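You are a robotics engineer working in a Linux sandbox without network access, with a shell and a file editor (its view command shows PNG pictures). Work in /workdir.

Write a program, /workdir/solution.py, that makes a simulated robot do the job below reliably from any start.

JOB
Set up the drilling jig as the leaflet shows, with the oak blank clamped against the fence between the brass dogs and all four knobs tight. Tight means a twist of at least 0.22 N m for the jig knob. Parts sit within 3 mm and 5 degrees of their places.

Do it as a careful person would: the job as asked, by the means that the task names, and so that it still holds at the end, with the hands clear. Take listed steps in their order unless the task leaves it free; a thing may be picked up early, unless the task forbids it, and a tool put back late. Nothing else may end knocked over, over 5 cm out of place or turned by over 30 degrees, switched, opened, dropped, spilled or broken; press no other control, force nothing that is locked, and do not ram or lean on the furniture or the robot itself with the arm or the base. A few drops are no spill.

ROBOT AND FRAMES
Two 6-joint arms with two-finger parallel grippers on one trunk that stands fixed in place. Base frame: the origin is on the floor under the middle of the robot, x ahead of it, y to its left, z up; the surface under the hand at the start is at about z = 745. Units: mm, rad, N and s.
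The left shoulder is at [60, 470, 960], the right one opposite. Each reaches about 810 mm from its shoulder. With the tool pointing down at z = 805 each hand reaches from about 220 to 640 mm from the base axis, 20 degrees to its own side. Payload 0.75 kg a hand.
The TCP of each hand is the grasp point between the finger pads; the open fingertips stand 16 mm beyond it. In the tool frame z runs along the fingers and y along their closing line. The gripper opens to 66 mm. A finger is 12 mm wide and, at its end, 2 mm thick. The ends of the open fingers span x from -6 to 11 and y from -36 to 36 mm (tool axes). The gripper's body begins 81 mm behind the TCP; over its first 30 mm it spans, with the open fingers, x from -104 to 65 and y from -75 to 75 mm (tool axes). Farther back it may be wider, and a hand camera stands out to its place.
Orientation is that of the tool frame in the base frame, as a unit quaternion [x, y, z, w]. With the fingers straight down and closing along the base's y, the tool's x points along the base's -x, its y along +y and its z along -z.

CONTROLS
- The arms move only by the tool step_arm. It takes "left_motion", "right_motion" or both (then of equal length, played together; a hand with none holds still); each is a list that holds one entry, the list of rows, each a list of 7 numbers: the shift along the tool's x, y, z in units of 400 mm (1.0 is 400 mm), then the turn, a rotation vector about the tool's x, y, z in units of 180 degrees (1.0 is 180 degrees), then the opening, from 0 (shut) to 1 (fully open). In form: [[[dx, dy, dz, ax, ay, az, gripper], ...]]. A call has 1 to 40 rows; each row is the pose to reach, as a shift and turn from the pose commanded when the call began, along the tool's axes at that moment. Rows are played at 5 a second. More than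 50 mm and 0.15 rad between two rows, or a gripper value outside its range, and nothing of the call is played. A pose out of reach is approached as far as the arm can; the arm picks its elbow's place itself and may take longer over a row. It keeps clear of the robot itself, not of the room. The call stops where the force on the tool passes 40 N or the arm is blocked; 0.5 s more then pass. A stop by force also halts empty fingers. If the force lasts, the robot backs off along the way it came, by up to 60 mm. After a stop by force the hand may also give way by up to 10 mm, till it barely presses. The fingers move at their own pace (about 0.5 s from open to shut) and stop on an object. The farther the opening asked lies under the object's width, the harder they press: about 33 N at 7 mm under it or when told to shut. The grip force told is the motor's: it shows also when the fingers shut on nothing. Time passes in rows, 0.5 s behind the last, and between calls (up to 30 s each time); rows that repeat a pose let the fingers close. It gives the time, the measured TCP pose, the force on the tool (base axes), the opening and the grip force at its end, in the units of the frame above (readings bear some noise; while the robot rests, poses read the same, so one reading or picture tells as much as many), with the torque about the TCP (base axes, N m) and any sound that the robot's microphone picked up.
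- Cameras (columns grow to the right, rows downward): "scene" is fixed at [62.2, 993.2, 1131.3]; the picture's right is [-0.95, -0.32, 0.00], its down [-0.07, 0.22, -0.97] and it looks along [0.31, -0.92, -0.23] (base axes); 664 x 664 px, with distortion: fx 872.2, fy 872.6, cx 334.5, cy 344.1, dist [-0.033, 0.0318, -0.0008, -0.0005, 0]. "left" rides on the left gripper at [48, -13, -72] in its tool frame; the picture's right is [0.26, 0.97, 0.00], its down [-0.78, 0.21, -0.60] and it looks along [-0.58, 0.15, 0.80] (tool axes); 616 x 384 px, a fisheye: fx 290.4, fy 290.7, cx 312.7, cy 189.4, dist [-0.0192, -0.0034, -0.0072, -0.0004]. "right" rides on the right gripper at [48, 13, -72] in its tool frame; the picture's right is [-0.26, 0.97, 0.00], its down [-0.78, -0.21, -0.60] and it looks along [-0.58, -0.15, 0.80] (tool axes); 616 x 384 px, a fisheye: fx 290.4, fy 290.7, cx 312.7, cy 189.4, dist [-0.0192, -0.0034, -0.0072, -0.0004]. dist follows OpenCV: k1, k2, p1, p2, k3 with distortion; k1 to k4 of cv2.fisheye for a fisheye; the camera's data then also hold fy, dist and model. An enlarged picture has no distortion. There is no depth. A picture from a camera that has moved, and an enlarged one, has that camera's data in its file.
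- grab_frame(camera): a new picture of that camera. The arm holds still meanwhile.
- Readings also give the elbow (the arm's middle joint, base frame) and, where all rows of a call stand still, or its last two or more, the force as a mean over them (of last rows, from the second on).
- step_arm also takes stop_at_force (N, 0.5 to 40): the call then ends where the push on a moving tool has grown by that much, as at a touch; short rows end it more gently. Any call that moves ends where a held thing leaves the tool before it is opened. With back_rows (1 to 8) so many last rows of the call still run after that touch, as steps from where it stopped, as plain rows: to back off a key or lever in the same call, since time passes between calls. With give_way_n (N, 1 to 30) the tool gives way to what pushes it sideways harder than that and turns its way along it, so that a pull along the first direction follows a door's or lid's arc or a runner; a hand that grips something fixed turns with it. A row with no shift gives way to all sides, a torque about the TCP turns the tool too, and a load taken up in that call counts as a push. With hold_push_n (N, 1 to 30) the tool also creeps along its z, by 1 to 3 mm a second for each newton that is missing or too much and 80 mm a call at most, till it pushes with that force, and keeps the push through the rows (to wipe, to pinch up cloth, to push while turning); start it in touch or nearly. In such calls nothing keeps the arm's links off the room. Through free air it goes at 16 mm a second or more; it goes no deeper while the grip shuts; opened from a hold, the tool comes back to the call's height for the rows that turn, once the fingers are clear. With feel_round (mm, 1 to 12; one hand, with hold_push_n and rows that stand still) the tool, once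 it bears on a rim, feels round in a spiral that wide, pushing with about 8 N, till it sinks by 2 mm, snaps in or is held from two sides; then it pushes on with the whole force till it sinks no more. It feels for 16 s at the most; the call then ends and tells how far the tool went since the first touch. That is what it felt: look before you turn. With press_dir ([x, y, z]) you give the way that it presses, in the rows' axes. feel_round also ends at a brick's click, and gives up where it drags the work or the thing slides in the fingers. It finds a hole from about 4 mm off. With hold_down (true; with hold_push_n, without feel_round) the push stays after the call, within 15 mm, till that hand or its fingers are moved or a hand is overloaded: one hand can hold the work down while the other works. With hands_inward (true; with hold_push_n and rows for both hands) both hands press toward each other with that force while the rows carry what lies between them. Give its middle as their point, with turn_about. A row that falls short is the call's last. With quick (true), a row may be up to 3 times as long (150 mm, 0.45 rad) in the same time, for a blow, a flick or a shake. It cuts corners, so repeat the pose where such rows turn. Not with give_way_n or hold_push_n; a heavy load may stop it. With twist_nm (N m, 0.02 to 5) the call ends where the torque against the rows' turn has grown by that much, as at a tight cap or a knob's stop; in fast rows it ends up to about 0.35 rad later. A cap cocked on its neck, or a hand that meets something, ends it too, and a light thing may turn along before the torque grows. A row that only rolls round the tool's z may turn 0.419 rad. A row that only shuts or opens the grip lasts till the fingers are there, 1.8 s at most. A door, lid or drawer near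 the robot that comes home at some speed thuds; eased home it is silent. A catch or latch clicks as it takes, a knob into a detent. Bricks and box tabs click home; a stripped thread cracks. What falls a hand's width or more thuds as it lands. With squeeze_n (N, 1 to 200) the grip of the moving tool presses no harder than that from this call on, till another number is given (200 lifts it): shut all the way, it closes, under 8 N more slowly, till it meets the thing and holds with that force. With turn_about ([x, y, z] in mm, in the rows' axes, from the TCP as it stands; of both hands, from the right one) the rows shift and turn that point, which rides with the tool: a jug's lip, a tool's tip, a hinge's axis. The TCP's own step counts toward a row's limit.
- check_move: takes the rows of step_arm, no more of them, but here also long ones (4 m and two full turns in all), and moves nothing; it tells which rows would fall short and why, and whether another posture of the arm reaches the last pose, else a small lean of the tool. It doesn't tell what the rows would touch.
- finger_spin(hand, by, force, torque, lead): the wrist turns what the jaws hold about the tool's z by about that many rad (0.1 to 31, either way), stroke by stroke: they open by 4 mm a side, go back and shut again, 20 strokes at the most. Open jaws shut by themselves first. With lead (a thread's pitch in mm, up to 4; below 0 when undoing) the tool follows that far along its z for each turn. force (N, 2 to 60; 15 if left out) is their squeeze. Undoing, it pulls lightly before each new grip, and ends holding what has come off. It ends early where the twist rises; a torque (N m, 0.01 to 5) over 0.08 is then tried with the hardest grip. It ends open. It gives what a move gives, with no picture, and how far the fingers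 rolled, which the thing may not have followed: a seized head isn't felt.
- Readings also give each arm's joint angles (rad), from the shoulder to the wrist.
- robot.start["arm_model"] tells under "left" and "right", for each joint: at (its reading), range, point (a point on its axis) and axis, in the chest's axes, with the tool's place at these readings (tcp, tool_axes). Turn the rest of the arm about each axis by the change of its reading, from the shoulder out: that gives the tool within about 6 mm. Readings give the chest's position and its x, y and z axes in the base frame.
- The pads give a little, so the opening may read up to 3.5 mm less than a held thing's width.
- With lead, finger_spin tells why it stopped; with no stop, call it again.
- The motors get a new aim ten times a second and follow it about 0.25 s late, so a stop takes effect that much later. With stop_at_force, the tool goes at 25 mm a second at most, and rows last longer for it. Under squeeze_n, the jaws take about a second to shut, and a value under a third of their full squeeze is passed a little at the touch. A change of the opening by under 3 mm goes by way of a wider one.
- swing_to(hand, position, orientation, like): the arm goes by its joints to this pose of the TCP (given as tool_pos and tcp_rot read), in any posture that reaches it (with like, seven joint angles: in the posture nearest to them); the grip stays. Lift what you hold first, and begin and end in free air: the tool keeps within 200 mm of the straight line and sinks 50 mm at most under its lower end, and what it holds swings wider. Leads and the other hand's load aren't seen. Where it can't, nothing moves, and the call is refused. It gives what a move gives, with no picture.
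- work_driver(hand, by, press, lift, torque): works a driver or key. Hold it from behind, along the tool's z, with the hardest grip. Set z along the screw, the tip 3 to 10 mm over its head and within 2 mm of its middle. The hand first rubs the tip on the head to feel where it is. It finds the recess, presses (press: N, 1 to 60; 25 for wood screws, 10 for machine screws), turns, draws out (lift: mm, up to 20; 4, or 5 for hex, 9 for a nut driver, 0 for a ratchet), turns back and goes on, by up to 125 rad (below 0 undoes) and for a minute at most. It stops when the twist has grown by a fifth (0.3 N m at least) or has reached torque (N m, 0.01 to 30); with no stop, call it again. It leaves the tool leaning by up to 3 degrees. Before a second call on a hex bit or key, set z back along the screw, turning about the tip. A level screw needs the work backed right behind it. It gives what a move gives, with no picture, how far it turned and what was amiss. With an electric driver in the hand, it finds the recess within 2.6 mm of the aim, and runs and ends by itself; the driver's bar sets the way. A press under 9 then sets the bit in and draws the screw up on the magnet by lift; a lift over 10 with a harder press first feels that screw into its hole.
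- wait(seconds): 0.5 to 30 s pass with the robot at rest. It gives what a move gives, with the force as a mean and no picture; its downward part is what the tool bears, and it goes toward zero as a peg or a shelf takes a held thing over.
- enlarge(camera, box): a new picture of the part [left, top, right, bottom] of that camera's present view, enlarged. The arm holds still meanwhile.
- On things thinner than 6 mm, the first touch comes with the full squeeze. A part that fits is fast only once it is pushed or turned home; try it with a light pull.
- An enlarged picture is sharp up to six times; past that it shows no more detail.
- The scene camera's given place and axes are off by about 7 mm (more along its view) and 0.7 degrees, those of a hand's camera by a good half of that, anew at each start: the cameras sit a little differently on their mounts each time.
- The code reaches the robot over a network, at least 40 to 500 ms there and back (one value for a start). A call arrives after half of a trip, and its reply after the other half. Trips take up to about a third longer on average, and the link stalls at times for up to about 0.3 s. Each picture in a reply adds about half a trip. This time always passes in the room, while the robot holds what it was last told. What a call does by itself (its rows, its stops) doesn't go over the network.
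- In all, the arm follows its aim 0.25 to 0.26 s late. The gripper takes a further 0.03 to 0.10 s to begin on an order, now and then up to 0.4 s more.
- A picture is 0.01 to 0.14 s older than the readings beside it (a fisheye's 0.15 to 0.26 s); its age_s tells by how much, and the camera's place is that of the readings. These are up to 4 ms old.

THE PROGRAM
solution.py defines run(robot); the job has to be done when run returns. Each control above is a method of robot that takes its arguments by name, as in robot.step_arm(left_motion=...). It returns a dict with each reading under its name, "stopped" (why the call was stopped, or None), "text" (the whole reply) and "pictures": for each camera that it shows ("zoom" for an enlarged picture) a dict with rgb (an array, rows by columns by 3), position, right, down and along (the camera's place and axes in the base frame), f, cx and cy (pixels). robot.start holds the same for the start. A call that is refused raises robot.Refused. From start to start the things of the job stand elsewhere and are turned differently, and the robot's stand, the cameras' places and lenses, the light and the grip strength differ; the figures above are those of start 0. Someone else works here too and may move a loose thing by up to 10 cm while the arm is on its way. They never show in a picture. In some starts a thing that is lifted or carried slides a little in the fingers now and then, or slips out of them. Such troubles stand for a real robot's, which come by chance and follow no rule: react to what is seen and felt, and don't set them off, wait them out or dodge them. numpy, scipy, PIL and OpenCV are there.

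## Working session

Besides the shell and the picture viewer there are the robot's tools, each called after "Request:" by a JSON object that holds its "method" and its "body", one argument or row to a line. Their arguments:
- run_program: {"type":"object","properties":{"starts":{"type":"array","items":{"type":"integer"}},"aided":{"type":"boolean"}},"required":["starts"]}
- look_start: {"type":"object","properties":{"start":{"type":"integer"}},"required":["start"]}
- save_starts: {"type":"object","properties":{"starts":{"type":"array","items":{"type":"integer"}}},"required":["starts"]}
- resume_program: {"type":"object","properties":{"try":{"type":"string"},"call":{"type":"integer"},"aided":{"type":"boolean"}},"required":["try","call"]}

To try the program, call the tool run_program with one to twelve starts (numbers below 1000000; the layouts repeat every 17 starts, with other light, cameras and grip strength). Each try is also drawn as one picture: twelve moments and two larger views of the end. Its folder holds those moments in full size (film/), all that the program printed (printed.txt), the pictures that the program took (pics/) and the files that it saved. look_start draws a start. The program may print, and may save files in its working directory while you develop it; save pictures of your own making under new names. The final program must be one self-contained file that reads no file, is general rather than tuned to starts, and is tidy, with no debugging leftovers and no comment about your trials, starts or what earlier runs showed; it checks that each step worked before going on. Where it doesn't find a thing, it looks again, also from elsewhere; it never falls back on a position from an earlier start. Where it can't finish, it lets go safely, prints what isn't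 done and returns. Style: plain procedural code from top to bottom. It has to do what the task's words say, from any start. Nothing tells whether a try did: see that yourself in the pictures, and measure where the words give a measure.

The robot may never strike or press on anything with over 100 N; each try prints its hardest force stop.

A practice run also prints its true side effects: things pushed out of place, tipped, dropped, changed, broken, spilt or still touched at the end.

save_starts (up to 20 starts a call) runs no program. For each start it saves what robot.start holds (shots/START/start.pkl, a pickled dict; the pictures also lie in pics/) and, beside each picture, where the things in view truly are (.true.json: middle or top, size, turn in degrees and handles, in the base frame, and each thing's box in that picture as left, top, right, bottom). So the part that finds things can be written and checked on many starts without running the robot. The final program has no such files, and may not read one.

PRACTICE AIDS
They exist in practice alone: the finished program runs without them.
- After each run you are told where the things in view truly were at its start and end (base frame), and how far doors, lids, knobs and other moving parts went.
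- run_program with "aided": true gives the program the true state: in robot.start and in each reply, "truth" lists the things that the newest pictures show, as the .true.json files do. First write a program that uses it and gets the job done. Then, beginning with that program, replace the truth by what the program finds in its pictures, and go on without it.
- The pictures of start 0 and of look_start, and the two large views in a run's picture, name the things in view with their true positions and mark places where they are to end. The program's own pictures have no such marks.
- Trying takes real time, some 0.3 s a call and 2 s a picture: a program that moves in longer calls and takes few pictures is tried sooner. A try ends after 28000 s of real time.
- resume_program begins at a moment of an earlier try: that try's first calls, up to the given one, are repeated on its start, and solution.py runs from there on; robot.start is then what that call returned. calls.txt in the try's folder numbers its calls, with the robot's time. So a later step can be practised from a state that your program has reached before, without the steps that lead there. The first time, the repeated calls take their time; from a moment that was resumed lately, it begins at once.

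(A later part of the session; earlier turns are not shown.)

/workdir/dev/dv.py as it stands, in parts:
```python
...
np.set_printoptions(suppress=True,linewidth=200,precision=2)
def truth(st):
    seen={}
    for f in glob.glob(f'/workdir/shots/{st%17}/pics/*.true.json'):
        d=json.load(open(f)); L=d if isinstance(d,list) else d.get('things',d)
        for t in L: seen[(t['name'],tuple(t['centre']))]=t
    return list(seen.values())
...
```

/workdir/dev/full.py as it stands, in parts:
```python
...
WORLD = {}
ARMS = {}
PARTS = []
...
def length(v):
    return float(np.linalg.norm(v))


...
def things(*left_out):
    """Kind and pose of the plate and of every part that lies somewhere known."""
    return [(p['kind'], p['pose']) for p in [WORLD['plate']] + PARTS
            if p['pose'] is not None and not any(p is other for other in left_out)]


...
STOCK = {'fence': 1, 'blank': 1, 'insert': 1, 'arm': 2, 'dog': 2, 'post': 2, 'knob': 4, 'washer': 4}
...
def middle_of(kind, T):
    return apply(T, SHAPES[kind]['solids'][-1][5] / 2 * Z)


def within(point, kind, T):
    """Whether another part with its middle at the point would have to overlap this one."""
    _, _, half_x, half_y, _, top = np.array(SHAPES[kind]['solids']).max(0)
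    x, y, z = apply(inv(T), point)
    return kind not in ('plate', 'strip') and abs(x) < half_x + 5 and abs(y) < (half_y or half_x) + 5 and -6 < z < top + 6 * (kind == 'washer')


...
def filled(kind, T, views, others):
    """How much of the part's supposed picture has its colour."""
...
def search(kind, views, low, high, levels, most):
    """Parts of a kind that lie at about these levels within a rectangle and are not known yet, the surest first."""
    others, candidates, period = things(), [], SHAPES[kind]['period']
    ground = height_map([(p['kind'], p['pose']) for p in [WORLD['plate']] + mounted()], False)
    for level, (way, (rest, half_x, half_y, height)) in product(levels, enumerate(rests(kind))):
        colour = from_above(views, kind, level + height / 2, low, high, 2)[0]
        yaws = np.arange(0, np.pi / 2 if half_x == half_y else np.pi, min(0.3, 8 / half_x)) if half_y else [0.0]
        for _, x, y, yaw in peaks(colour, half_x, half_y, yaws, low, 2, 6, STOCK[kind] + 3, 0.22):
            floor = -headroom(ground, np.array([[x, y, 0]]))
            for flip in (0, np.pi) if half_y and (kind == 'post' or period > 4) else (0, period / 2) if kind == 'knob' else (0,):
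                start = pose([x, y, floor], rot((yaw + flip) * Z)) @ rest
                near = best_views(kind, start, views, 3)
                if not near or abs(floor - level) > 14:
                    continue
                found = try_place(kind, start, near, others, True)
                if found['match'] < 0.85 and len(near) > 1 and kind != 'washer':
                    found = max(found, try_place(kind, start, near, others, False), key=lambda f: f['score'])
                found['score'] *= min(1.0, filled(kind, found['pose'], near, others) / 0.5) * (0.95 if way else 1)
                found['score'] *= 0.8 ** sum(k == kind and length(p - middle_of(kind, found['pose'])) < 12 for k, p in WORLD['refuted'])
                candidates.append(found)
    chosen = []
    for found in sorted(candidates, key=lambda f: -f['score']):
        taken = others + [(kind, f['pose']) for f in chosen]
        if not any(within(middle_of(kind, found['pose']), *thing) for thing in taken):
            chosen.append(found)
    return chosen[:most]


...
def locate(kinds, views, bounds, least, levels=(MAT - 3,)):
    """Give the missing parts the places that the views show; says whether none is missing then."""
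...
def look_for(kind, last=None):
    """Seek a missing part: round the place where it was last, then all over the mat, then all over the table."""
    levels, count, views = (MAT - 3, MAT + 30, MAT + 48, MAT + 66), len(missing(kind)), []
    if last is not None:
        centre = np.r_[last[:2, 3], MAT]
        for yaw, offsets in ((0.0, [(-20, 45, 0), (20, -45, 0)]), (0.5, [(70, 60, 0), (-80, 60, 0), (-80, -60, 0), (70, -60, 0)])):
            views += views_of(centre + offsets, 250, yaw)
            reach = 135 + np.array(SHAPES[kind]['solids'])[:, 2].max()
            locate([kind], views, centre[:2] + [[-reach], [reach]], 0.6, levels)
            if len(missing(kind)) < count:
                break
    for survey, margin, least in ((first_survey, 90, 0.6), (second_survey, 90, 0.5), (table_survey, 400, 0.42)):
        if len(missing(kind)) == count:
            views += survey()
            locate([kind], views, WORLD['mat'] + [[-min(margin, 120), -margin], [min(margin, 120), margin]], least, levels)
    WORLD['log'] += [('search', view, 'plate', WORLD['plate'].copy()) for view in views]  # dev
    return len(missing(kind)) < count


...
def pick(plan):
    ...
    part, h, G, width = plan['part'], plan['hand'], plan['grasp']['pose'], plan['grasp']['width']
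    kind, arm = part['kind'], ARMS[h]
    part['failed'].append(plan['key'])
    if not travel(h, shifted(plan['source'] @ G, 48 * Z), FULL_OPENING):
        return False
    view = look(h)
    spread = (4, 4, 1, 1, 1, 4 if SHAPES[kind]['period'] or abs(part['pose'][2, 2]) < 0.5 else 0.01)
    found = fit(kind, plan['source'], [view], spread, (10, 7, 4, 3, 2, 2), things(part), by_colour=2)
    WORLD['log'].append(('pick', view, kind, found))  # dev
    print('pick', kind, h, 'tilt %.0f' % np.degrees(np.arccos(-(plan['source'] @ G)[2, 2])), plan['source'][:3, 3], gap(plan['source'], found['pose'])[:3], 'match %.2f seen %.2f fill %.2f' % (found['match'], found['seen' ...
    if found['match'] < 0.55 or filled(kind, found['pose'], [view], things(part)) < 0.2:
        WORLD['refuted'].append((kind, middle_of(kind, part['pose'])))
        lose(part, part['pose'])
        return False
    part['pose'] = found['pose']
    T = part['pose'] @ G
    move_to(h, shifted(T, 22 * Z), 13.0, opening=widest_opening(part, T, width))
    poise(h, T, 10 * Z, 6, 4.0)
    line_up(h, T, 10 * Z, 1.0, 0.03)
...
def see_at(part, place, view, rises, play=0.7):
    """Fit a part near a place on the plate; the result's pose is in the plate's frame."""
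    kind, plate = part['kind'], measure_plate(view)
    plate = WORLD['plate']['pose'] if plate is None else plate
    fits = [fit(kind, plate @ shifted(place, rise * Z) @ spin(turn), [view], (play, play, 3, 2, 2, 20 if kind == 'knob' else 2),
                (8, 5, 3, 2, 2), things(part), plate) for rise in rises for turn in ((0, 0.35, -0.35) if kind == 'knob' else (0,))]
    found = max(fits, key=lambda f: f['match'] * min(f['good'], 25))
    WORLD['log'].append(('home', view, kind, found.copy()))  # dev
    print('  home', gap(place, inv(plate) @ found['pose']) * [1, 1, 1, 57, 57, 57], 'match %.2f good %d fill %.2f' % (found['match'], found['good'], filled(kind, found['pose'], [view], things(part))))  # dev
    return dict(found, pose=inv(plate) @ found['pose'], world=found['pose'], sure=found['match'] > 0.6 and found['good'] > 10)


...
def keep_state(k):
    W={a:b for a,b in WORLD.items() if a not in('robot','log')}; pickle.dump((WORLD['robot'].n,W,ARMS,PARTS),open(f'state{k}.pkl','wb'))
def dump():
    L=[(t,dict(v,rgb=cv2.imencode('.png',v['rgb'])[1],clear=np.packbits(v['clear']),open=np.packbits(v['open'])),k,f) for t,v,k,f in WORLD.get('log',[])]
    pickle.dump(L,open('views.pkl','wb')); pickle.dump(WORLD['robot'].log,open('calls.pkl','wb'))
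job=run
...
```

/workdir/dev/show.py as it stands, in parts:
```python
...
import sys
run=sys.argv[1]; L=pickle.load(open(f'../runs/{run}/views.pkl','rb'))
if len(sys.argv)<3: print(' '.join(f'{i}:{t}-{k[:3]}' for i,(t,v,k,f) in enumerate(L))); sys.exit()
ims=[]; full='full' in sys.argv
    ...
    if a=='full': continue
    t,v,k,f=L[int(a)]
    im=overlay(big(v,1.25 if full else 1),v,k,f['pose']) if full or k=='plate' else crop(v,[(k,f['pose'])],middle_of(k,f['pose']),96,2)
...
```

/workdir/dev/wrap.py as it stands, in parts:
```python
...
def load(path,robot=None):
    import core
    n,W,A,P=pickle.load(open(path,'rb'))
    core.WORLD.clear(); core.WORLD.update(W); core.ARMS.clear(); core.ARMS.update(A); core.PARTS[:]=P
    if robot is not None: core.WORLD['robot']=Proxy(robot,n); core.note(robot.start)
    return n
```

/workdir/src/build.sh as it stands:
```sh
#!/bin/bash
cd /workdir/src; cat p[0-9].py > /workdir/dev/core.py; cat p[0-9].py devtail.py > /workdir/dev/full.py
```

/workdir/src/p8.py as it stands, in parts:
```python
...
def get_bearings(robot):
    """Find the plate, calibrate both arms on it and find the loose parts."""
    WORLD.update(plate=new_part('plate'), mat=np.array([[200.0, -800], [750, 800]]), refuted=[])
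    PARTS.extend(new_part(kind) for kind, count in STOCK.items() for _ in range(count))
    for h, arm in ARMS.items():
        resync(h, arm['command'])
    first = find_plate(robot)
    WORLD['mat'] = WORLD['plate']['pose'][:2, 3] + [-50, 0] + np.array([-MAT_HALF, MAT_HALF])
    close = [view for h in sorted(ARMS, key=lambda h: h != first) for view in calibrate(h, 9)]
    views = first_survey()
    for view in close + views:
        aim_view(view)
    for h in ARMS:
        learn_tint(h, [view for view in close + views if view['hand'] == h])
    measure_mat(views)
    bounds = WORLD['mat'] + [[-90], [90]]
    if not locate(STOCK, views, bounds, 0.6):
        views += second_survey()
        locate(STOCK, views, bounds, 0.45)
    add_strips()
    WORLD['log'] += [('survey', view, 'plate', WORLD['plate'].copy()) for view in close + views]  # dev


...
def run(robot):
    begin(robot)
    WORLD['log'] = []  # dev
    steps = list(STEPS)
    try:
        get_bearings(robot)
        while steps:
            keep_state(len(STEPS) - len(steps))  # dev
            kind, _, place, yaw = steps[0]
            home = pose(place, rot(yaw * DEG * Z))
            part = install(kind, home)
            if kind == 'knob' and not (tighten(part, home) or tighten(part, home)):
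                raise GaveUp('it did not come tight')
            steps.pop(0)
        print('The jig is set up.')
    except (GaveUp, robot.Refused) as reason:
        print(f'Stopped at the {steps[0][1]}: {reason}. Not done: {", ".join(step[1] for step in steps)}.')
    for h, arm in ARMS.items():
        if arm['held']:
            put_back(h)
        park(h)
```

View /workdir/v/a.png

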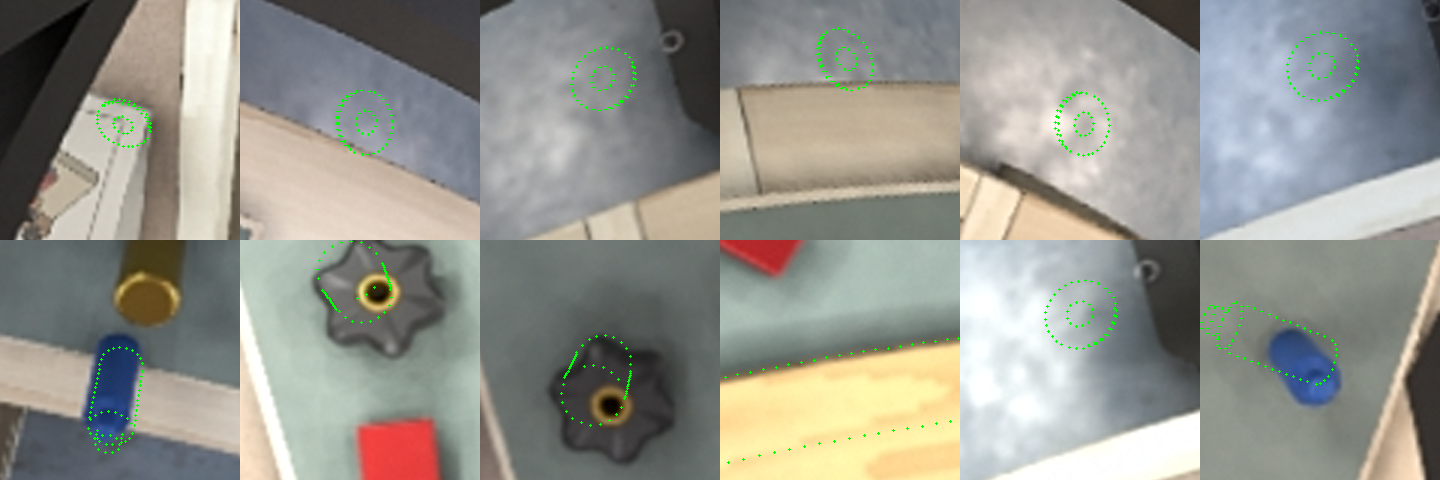

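```bash
cd /workdir; python - <<'E'
def sub(f,a,b,n=1):
    s=open(f).read(); assert a in s,(f,a); open(f,'w').write(s.replace(a,b))
sub('src/p4.py',"-6 < z < top + 6 * (kind == 'washer')","-12 < z < top + 10 * (kind == 'washer')")
sub('src/p4.py','''                found['score'] *= min(1.0, filled(kind, found['pose'], near, others) / 0.5) * (0.95 if way else 1)
                found['score'] *= 0.8 ** sum(k == kind and length(p - middle_of(kind, found['pose'])) < 12 for k, p in WORLD['refuted'])
                candidates.append(found)
    chosen = []
    for found in sorted(candidates, key=lambda f: -f['score']):
        taken = others + [(kind, f['pose']) for f in chosen]
        if not any(within(middle_of(kind, found['pose']), *thing) for thing in taken):
            chosen.append(found)
    return chosen[:most]
''','''                doubts = sum(k == kind and length(p - middle_of(kind, found['pose'])) < 12 for k, p in WORLD['refuted'])
                candidates.append((found['score'] * 0.8 ** doubts * (0.95 if way else 1), found['pose'], near))
    chosen = []
    for _ in range(most):
        scores = [dict(score=score * min(1.0, filled(kind, T, near, others) / 0.45), pose=T) for score, T, near in candidates
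                  if not any(within(middle_of(kind, T), *thing) for thing in others)]
        if scores:
            chosen.append(max(scores, key=lambda found: found['score']))
            others.append((kind, chosen[-1]['pose']))
    return chosen
''')
sub('src/p4.py',"((first_survey, 90, 0.6), (second_survey, 90, 0.5), (table_survey, 400, 0.42))","((first_survey, 90, 0.6), (second_survey, 90, 0.53), (table_survey, 400, 0.45))")
sub('src/p8.py',"locate(STOCK, views, bounds, 0.45)","locate(STOCK, views, bounds, 0.53)")
sub('src/p6.py',"if found['match'] < 0.55 or filled","if found['match'] < 0.52 or filled")
sub('src/p8.py',"WORLD['log'] = []  # dev","WORLD['log'] = Log()  # dev")
sub('src/devtail.py','''    L=[(t,dict(v,rgb=cv2.imencode('.png',v['rgb'])[1],clear=np.packbits(v['clear']),open=np.packbits(v['open'])),k,f) for t,v,k,f in WORLD.get('log',[])]
    pickle.dump(L,open''','''    pickle.dump(list(WORLD.get('log',[])),open''')
sub('src/devtail.py','job=run\n','''class Log(list):
    def append(s,e):
        t,v,k,f=e
        if 'packed' not in v: v['packed']=dict(v,rgb=cv2.imencode('.jpg',v['rgb'],[cv2.IMWRITE_JPEG_QUALITY,97,cv2.IMWRITE_JPEG_SAMPLING_FACTOR,cv2.IMWRITE_JPEG_SAMPLING_FACTOR_444])[1],clear=np.packbits(v['clear']),open=np.packbits(v['open']),call=WORLD['robot'].n) if 'rgb' in v else {}
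        list.append(s,(t,v['packed'],k,dict(f,others=things())))
    def __iadd__(s,L):
        for e in L: s.append(e)
        return s
job=run
''')
sub('src/devtail.py',"pickle.dump((WORLD['robot'].n,W,ARMS,PARTS),open(f'state{k}.pkl','wb'))","pickle.dump((WORLD['robot'].n,W,ARMS,PARTS),open(f'state{k}.pkl','wb')); dump()")
sub('dev/dv.py','def truth(st)','''def unpack(v):
    if v['rgb'].ndim==3: return v
    return dict(v,rgb=cv2.imdecode(v['rgb'],1),clear=np.unpackbits(v['clear']).reshape(384,616),open=np.unpackbits(v['open']).reshape(384,616))
def views(run): return pickle.load(open(glob.glob(f'/workdir/runs/{run}*')[0]+'/views.pkl','rb'))
def truth(st)''')
sub('dev/show.py',"L=pickle.load(open(f'../runs/{run}/views.pkl','rb'))","L=views(run)")
sub('dev/show.py',"t,v,k,f=L[int(a)]","t,v,k,f=L[int(a)]; v=unpack(v)")
sub('dev/show.py',"""print(' '.join(f'{i}:{t}-{k[:3]}' for i,(t,v,k,f) in enumerate(L)))""","""print(' '.join(f'{i}:{t[:2]}-{k[:2]}@{v.get("call")}' for i,(t,v,k,f) in enumerate(L) if t not in('plate','survey')))""")
sub('src/p6.py',"found.copy()))  # dev","found))  # dev")
E
src/build.sh; cd dev; (python t14.py 0 3 8 > /tmp/a1 &  python t14.py 10 11 16 > /tmp/a2; wait; cat /tmp/a1 /tmp/a2); python mock.py 11; cp full.py ../solution.py
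```

```text
0 13s (extra blank 0.51); (extra insert 0.42); (extra washer 0.47)
3 13s (extra insert 0.41); arm s0.92 d1 t10; arm s0.85 d2 t5; post s0.75 d0 t90
8 13s (extra blank 0.52); blank s0.87 d4 t1; arm s0.83 d1 t13; (extra washer 0.50)
10 13s (extra blank 0.43); blank s0.73 d3 t1; (extra arm 0.48); arm s0.69 d3 t5; knob s0.78 d3 t0; knob s0.60 d81 t0; washer s0.48 d224 t0
11 12s (extra blank 0.51)
16 13s (extra arm 0.51); (extra washer 0.46)
11 cpu 12 robot 1117 calls 495 The jig is set up. | staged ['post'] ['right 15 145', 'right 0 335', 'right 0 335', 'right 0 335'] [['right', '0']]
```

Request:
{"method": "run_program", "body": {
  "starts": [0,1,2,5,9,13]
}}

```text
start 0: the program ran to its end; ended at 2530 s after 1351 calls; force stops 0; side effects: dt washer0 on the floor; picture: runs/021_start0/film.png
truly, at the start (base frame, mm): drilling jig plate middle [470.0, -170.0, 796.0], turned -90.0 degrees; square insert middle [450.0, 50.0, 765.0], turned -90.0 degrees; cherry fence middle [320.0, -170.0, 774.0], turned -90.0 degrees; oak blank middle [535.0, -450.0, 765.0], turned -90.0 degrees; brass dog middle [535.0, 40.0, 776.0], turned -90.0 degrees; blue heel post middle [388.0, 193.0, 778.0], turned 73.0 degrees; red clamp arm middle [410.0, -458.0, 763.0], turned 90.0 degrees; brass dog middle [535.0, 100.0, 776.0], turned -90.0 degrees; blue heel post middle [528.0, 165.0, 778.0], turned 71.0 degrees; red clamp arm middle [367.0, -590.0, 752.0], turned -90.0 degrees; wide washer middle [358.0, 40.0, 765.0], turned -90.0 degrees; wide washer middle [358.0, -380.0, 765.0], turned -90.0 degrees; wide washer middle [302.0, 40.0, 765.0], turned -90.0 degrees; wide washer middle [302.0, -380.0, 765.0], turned -90.0 degrees; jig knob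 middle [315.0, 110.0, 767.0], turned -90.0 degrees; jig knob middle [315.0, -450.0, 767.0], turned -90.0 degrees
truly, at the end (base frame, mm): drilling jig plate middle [446.0, -173.0, 796.0], turned -81.0 degrees; square insert middle [474.0, -169.0, 777.0], turned 99.0 degrees; cherry fence middle [515.0, -163.0, 804.0], turned -81.0 degrees; oak blank middle [535.0, -450.0, 765.0], turned -90.0 degrees; brass dog middle [535.0, 40.0, 776.0], turned -90.0 degrees; blue heel post middle [388.0, 193.0, 778.0], turned 73.0 degrees; red clamp arm middle [410.0, -458.0, 763.0], turned 90.0 degrees; brass dog middle [535.0, 100.0, 776.0], turned -90.0 degrees; blue heel post middle [528.0, 165.0, 778.0], turned 71.0 degrees; red clamp arm middle [367.0, -590.0, 752.0], turned -90.0 degrees; wide washer middle [497.0, -45.0, 823.0], turned -2.0 degrees; wide washer middle [599.0, 34.0, 752.0], turned 112.0 degrees; wide washer middle [533.0, -281.0, 823.0], turned -89.0 degrees; jig knob middle [497.0, -44.0, 835.0], turned -75.0 degrees; jig knob middle [533.0, -282.0, 835.0], turned -146.0 degrees; jig knob middle [330.0, 192.0, 767.0], turned -173.0 degrees
Stopped at the right fence knob: it did not come tight. Not done: right fence knob, left brass dog, right brass dog, oak blank, left heel post, right heel post, left clamp arm, right clamp arm, left clamp washer, right clamp washer, left clamp knob, right clamp knob.
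calls 1351 real 4717

start 1: the program ran to its end; ended at 615 s after 335 calls; force stops 0; side effects: none; picture: runs/021_start1/film.png
truly, at the start (base frame, mm): drilling jig plate middle [520.0, -220.0, 796.0], turned -90.0 degrees; square insert middle [500.0, 0.0, 765.0], turned -90.0 degrees; cherry fence middle [370.0, -220.0, 774.0], turned -90.0 degrees; oak blank middle [600.0, -509.0, 765.0], turned -72.0 degrees; brass dog middle [600.0, -26.0, 776.0], turned -128.0 degrees; blue heel post middle [571.0, 168.0, 778.0], turned -19.0 degrees; red clamp arm middle [510.0, -480.0, 763.0], turned 0.0 degrees; brass dog middle [581.0, 37.0, 776.0], turned -123.0 degrees; blue heel post middle [606.0, 121.0, 778.0], turned -33.0 degrees; red clamp arm middle [454.0, -480.0, 763.0], turned 0.0 degrees; wide washer middle [408.0, -10.0, 765.0], turned -90.0 degrees; wide washer middle [408.0, -430.0, 765.0], turned -90.0 degrees; wide washer middle [352.0, -10.0, 765.0], turned -90.0 degrees; wide washer middle [352.0, -430.0, 765.0], turned -90.0 degrees; jig knob middle [376.0, 59.0, 767.0], turned -86.0 degrees; jig knob middle [365.0, -500.0, 767.0], turned -90.0 degrees
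truly, at the end (base frame, mm): drilling jig plate middle [518.0, -220.0, 796.0], turned -89.0 degrees; square insert middle [547.0, -219.0, 777.0], turned -89.0 degrees; cherry fence middle [589.0, -218.0, 804.0], turned -89.0 degrees; oak blank middle [600.0, -509.0, 765.0], turned -72.0 degrees; brass dog middle [600.0, -26.0, 776.0], turned -128.0 degrees; blue heel post middle [571.0, 168.0, 778.0], turned -20.0 degrees; red clamp arm middle [510.0, -480.0, 763.0], turned 0.0 degrees; brass dog middle [581.0, 37.0, 776.0], turned -123.0 degrees; blue heel post middle [606.0, 121.0, 778.0], turned -33.0 degrees; red clamp arm middle [454.0, -480.0, 763.0], turned 0.0 degrees; wide washer middle [400.0, -14.0, 765.0], turned -98.0 degrees; wide washer middle [590.0, -339.0, 823.0], turned -76.0 degrees; wide washer middle [587.0, -99.0, 823.0], turned -79.0 degrees; wide washer middle [352.0, -430.0, 765.0], turned -90.0 degrees; jig knob middle [587.0, -99.0, 840.0], turned 42.0 degrees; jig knob middle [365.0, -500.0, 767.0], turned -90.0 degrees
Stopped at the left fence knob: it did not come tight. Not done: left fence knob, right fence knob, left brass dog, right brass dog, oak blank, left heel post, right heel post, left clamp arm, right clamp arm, left clamp washer, right clamp washer, left clamp knob, right clamp knob.
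calls 335 real 1

start 2: the program ran to its end; ended at 256 s after 122 calls; force stops 0; side effects: none; picture: runs/021_start2/film.png
truly, at the start (base frame, mm): drilling jig plate middle [470.0, -120.0, 796.0], turned -90.0 degrees; square insert middle [463.0, 84.0, 765.0], turned -178.0 degrees; cherry fence middle [320.0, -120.0, 774.0], turned -90.0 degrees; oak blank middle [535.0, -400.0, 765.0], turned -90.0 degrees; brass dog middle [535.0, 73.0, 776.0], turned 150.0 degrees; blue heel post middle [575.0, 135.0, 778.0], turned 145.0 degrees; red clamp arm middle [460.0, -380.0, 763.0], turned 0.0 degrees; brass dog middle [515.0, 161.0, 776.0], turned -80.0 degrees; blue heel post middle [353.0, 303.0, 767.0], turned -13.0 degrees; red clamp arm middle [404.0, -380.0, 763.0], turned 0.0 degrees; wide washer middle [358.0, 90.0, 765.0], turned -90.0 degrees; wide washer middle [358.0, -330.0, 765.0], turned -90.0 degrees; wide washer middle [302.0, 90.0, 765.0], turned -90.0 degrees; wide washer middle [302.0, -330.0, 765.0], turned -90.0 degrees; jig knob middle [315.0, 160.0, 767.0], turned -90.0 degrees; jig knob middle [307.0, -382.0, 767.0], turned -39.0 degrees
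truly, at the end (base frame, mm): drilling jig plate middle [470.0, -120.0, 796.0], turned -90.0 degrees; square insert middle [499.0, -120.0, 777.0], turned -180.0 degrees; cherry fence middle [320.0, -120.0, 774.0], turned -90.0 degrees; oak blank middle [535.0, -400.0, 765.0], turned -90.0 degrees; brass dog middle [535.0, 73.0, 776.0], turned 150.0 degrees; blue heel post middle [575.0, 135.0, 778.0], turned 145.0 degrees; red clamp arm middle [460.0, -380.0, 763.0], turned 0.0 degrees; brass dog middle [515.0, 161.0, 776.0], turned -80.0 degrees; blue heel post middle [353.0, 303.0, 767.0], turned -13.0 degrees; red clamp arm middle [404.0, -380.0, 763.0], turned 0.0 degrees; wide washer middle [358.0, 90.0, 765.0], turned -90.0 degrees; wide washer middle [358.0, -330.0, 765.0], turned -90.0 degrees; wide washer middle [302.0, 90.0, 765.0], turned -90.0 degrees; wide washer middle [302.0, -330.0, 765.0], turned -90.0 degrees; jig knob middle [315.0, 160.0, 767.0], turned -90.0 degrees; jig knob middle [307.0, -382.0, 767.0], turned -39.0 degrees
Stopped at the square insert: it is not to be seen, or no hand can take it to its place. Not done: square insert, fence, left fence washer, right fence washer, left fence knob, right fence knob, left brass dog, right brass dog, oak blank, left heel post, right heel post, left clamp arm, right clamp

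start 5: the program ran to its end; ended at 1393 s after 638 calls; force stops 0; side effects: none; picture: runs/021_start5/film.png
truly, at the start (base frame, mm): drilling jig plate middle [470.0, -70.0, 796.0], turned -90.0 degrees; square insert middle [448.0, 133.0, 765.0], turned -84.0 degrees; cherry fence middle [320.0, -70.0, 774.0], turned -90.0 degrees; oak blank middle [535.0, -350.0, 765.0], turned -90.0 degrees; brass dog middle [535.0, 140.0, 776.0], turned -90.0 degrees; blue heel post middle [384.0, 328.0, 778.0], turned -39.0 degrees; red clamp arm middle [460.0, -330.0, 763.0], turned 0.0 degrees; brass dog middle [535.0, 200.0, 776.0], turned -90.0 degrees; blue heel post middle [585.0, 183.0, 778.0], turned 73.0 degrees; red clamp arm middle [392.0, -411.0, 763.0], turned 179.0 degrees; wide washer middle [358.0, 140.0, 765.0], turned -90.0 degrees; wide washer middle [358.0, -280.0, 765.0], turned -90.0 degrees; wide washer middle [302.0, 140.0, 765.0], turned -90.0 degrees; wide washer middle [302.0, -280.0, 765.0], turned -90.0 degrees; jig knob middle [299.0, 205.0, 767.0], turned -40.0 degrees; jig knob middle [315.0, -350.0, 767.0], turned -90.0 degrees
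truly, at the end (base frame, mm): drilling jig plate middle [436.0, -89.0, 796.0], turned -101.0 degrees; square insert middle [466.0, -94.0, 777.0], turned -100.0 degrees; cherry fence middle [505.0, -102.0, 804.0], turned -101.0 degrees; oak blank middle [535.0, -350.0, 765.0], turned -90.0 degrees; brass dog middle [535.0, 140.0, 776.0], turned -90.0 degrees; blue heel post middle [384.0, 328.0, 778.0], turned -39.0 degrees; red clamp arm middle [460.0, -330.0, 763.0], turned 0.0 degrees; brass dog middle [535.0, 200.0, 776.0], turned -90.0 degrees; blue heel post middle [585.0, 183.0, 778.0], turned 73.0 degrees; red clamp arm middle [392.0, -411.0, 763.0], turned 179.0 degrees; wide washer middle [602.0, -13.0, 746.0], turned -68.0 degrees; wide washer middle [483.0, -219.0, 823.0], turned -93.0 degrees; wide washer middle [528.0, 16.0, 823.0], turned -123.0 degrees; wide washer middle [302.0, -280.0, 765.0], turned -90.0 degrees; jig knob middle [599.0, 65.0, 764.0], turned 31.0 degrees; jig knob middle [483.0, -219.0, 835.0], turned -124.0 degrees
Stopped at the right fence knob: it did not come tight. Not done: right fence knob, left brass dog, right brass dog, oak blank, left heel post, right heel post, left clamp arm, right clamp arm, left clamp washer, right clamp washer, left clamp knob, right clamp knob.
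calls 638 real 2302

start 9: the program ran to its end; ended at 2788 s after 1540 calls; force stops 0; side effects: none; picture: runs/021_start9/film.png
truly, at the start (base frame, mm): drilling jig plate middle [470.0, -170.0, 796.0], turned -90.0 degrees; square insert middle [481.0, 61.0, 765.0], turned -110.0 degrees; cherry fence middle [320.0, -170.0, 774.0], turned -90.0 degrees; oak blank middle [535.0, -450.0, 765.0], turned -90.0 degrees; brass dog middle [535.0, 40.0, 776.0], turned -90.0 degrees; blue heel post middle [277.0, -11.0, 778.0], turned -139.0 degrees; red clamp arm middle [454.0, -548.0, 763.0], turned -179.0 degrees; brass dog middle [535.0, 100.0, 776.0], turned -90.0 degrees; blue heel post middle [482.0, 2.0, 778.0], turned -18.0 degrees; red clamp arm middle [404.0, -430.0, 763.0], turned 0.0 degrees; wide washer middle [358.0, 40.0, 765.0], turned -90.0 degrees; wide washer middle [358.0, -380.0, 765.0], turned -90.0 degrees; wide washer middle [302.0, 40.0, 765.0], turned -90.0 degrees; wide washer middle [302.0, -380.0, 765.0], turned -90.0 degrees; jig knob middle [333.0, 120.0, 767.0], turned 160.0 degrees; jig knob middle [344.0, -435.0, 767.0], turned 102.0 degrees
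truly, at the end (base frame, mm): drilling jig plate middle [459.0, -176.0, 796.0], turned -87.0 degrees; square insert middle [488.0, -175.0, 777.0], turned -178.0 degrees; cherry fence middle [529.0, -173.0, 804.0], turned -87.0 degrees; oak blank middle [536.0, -449.0, 765.0], turned -90.0 degrees; brass dog middle [535.0, 41.0, 776.0], turned -90.0 degrees; blue heel post middle [278.0, -11.0, 778.0], turned -139.0 degrees; red clamp arm middle [455.0, -548.0, 763.0], turned -179.0 degrees; brass dog middle [535.0, 101.0, 776.0], turned -90.0 degrees; blue heel post middle [483.0, 2.0, 778.0], turned -18.0 degrees; red clamp arm middle [405.0, -430.0, 763.0], turned 0.0 degrees; wide washer middle [524.0, -53.0, 823.0], turned -64.0 degrees; wide washer middle [359.0, -380.0, 765.0], turned -90.0 degrees; wide washer middle [302.0, 40.0, 765.0], turned -90.0 degrees; jig knob middle [414.0, 55.0, 767.0], turned -149.0 degrees; jig knob middle [535.0, -292.0, 835.0], turned 58.0 degrees; jig knob middle [524.0, -53.0, 835.0], turned 136.0 degrees
Stopped at the right fence knob: it did not come tight. Not done: right fence knob, left brass dog, right brass dog, oak blank, left heel post, right heel post, left clamp arm, right clamp arm, left clamp washer, right clamp washer, left clamp knob, right clamp knob.
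calls 1540 real 5944

start 13: the program ran to its end; ended at 273 s after 134 calls; force stops 0; side effects: none; picture: runs/021_start13/film.png
truly, at the start (base frame, mm): drilling jig plate middle [453.0, -41.0, 796.0], turned -88.0 degrees; square insert middle [450.0, 150.0, 765.0], turned -90.0 degrees; cherry fence middle [320.0, -70.0, 774.0], turned -90.0 degrees; oak blank middle [535.0, -350.0, 765.0], turned -90.0 degrees; brass dog middle [554.0, 153.0, 776.0], turned 42.0 degrees; blue heel post middle [267.0, 268.0, 778.0], turned -17.0 degrees; red clamp arm middle [460.0, -330.0, 763.0], turned 0.0 degrees; brass dog middle [535.0, 200.0, 776.0], turned -90.0 degrees; blue heel post middle [552.0, 308.0, 778.0], turned 14.0 degrees; red clamp arm middle [404.0, -330.0, 763.0], turned 0.0 degrees; wide washer middle [358.0, 140.0, 765.0], turned -90.0 degrees; wide washer middle [358.0, -280.0, 765.0], turned -90.0 degrees; wide washer middle [302.0, 140.0, 765.0], turned -90.0 degrees; wide washer middle [302.0, -280.0, 765.0], turned -90.0 degrees; jig knob middle [315.0, 210.0, 767.0], turned -90.0 degrees; jig knob middle [315.0, -350.0, 767.0], turned -90.0 degrees
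truly, at the end (base frame, mm): drilling jig plate middle [453.0, -41.0, 796.0], turned -88.0 degrees; square insert middle [482.0, -40.0, 777.0], turned -88.0 degrees; cherry fence middle [320.0, -70.0, 774.0], turned -90.0 degrees; oak blank middle [535.0, -350.0, 765.0], turned -90.0 degrees; brass dog middle [554.0, 153.0, 776.0], turned 42.0 degrees; blue heel post middle [267.0, 268.0, 778.0], turned -17.0 degrees; red clamp arm middle [460.0, -330.0, 763.0], turned 0.0 degrees; brass dog middle [535.0, 200.0, 776.0], turned -90.0 degrees; blue heel post middle [552.0, 308.0, 778.0], turned 14.0 degrees; red clamp arm middle [404.0, -330.0, 763.0], turned 0.0 degrees; wide washer middle [358.0, 140.0, 765.0], turned -90.0 degrees; wide washer middle [358.0, -280.0, 765.0], turned -90.0 degrees; wide washer middle [302.0, 140.0, 765.0], turned -90.0 degrees; wide washer middle [302.0, -280.0, 765.0], turned -90.0 degrees; jig knob middle [315.0, 210.0, 767.0], turned -90.0 degrees; jig knob middle [315.0, -350.0, 767.0], turned -90.0 degrees
Stopped at the square insert: it is not to be seen, or no hand can take it to its place. Not done: square insert, fence, left fence washer, right fence washer, left fence knob, right fence knob, left brass dog, right brass dog, oak blank, left heel post, right heel post, left clamp arm, right clamp
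```

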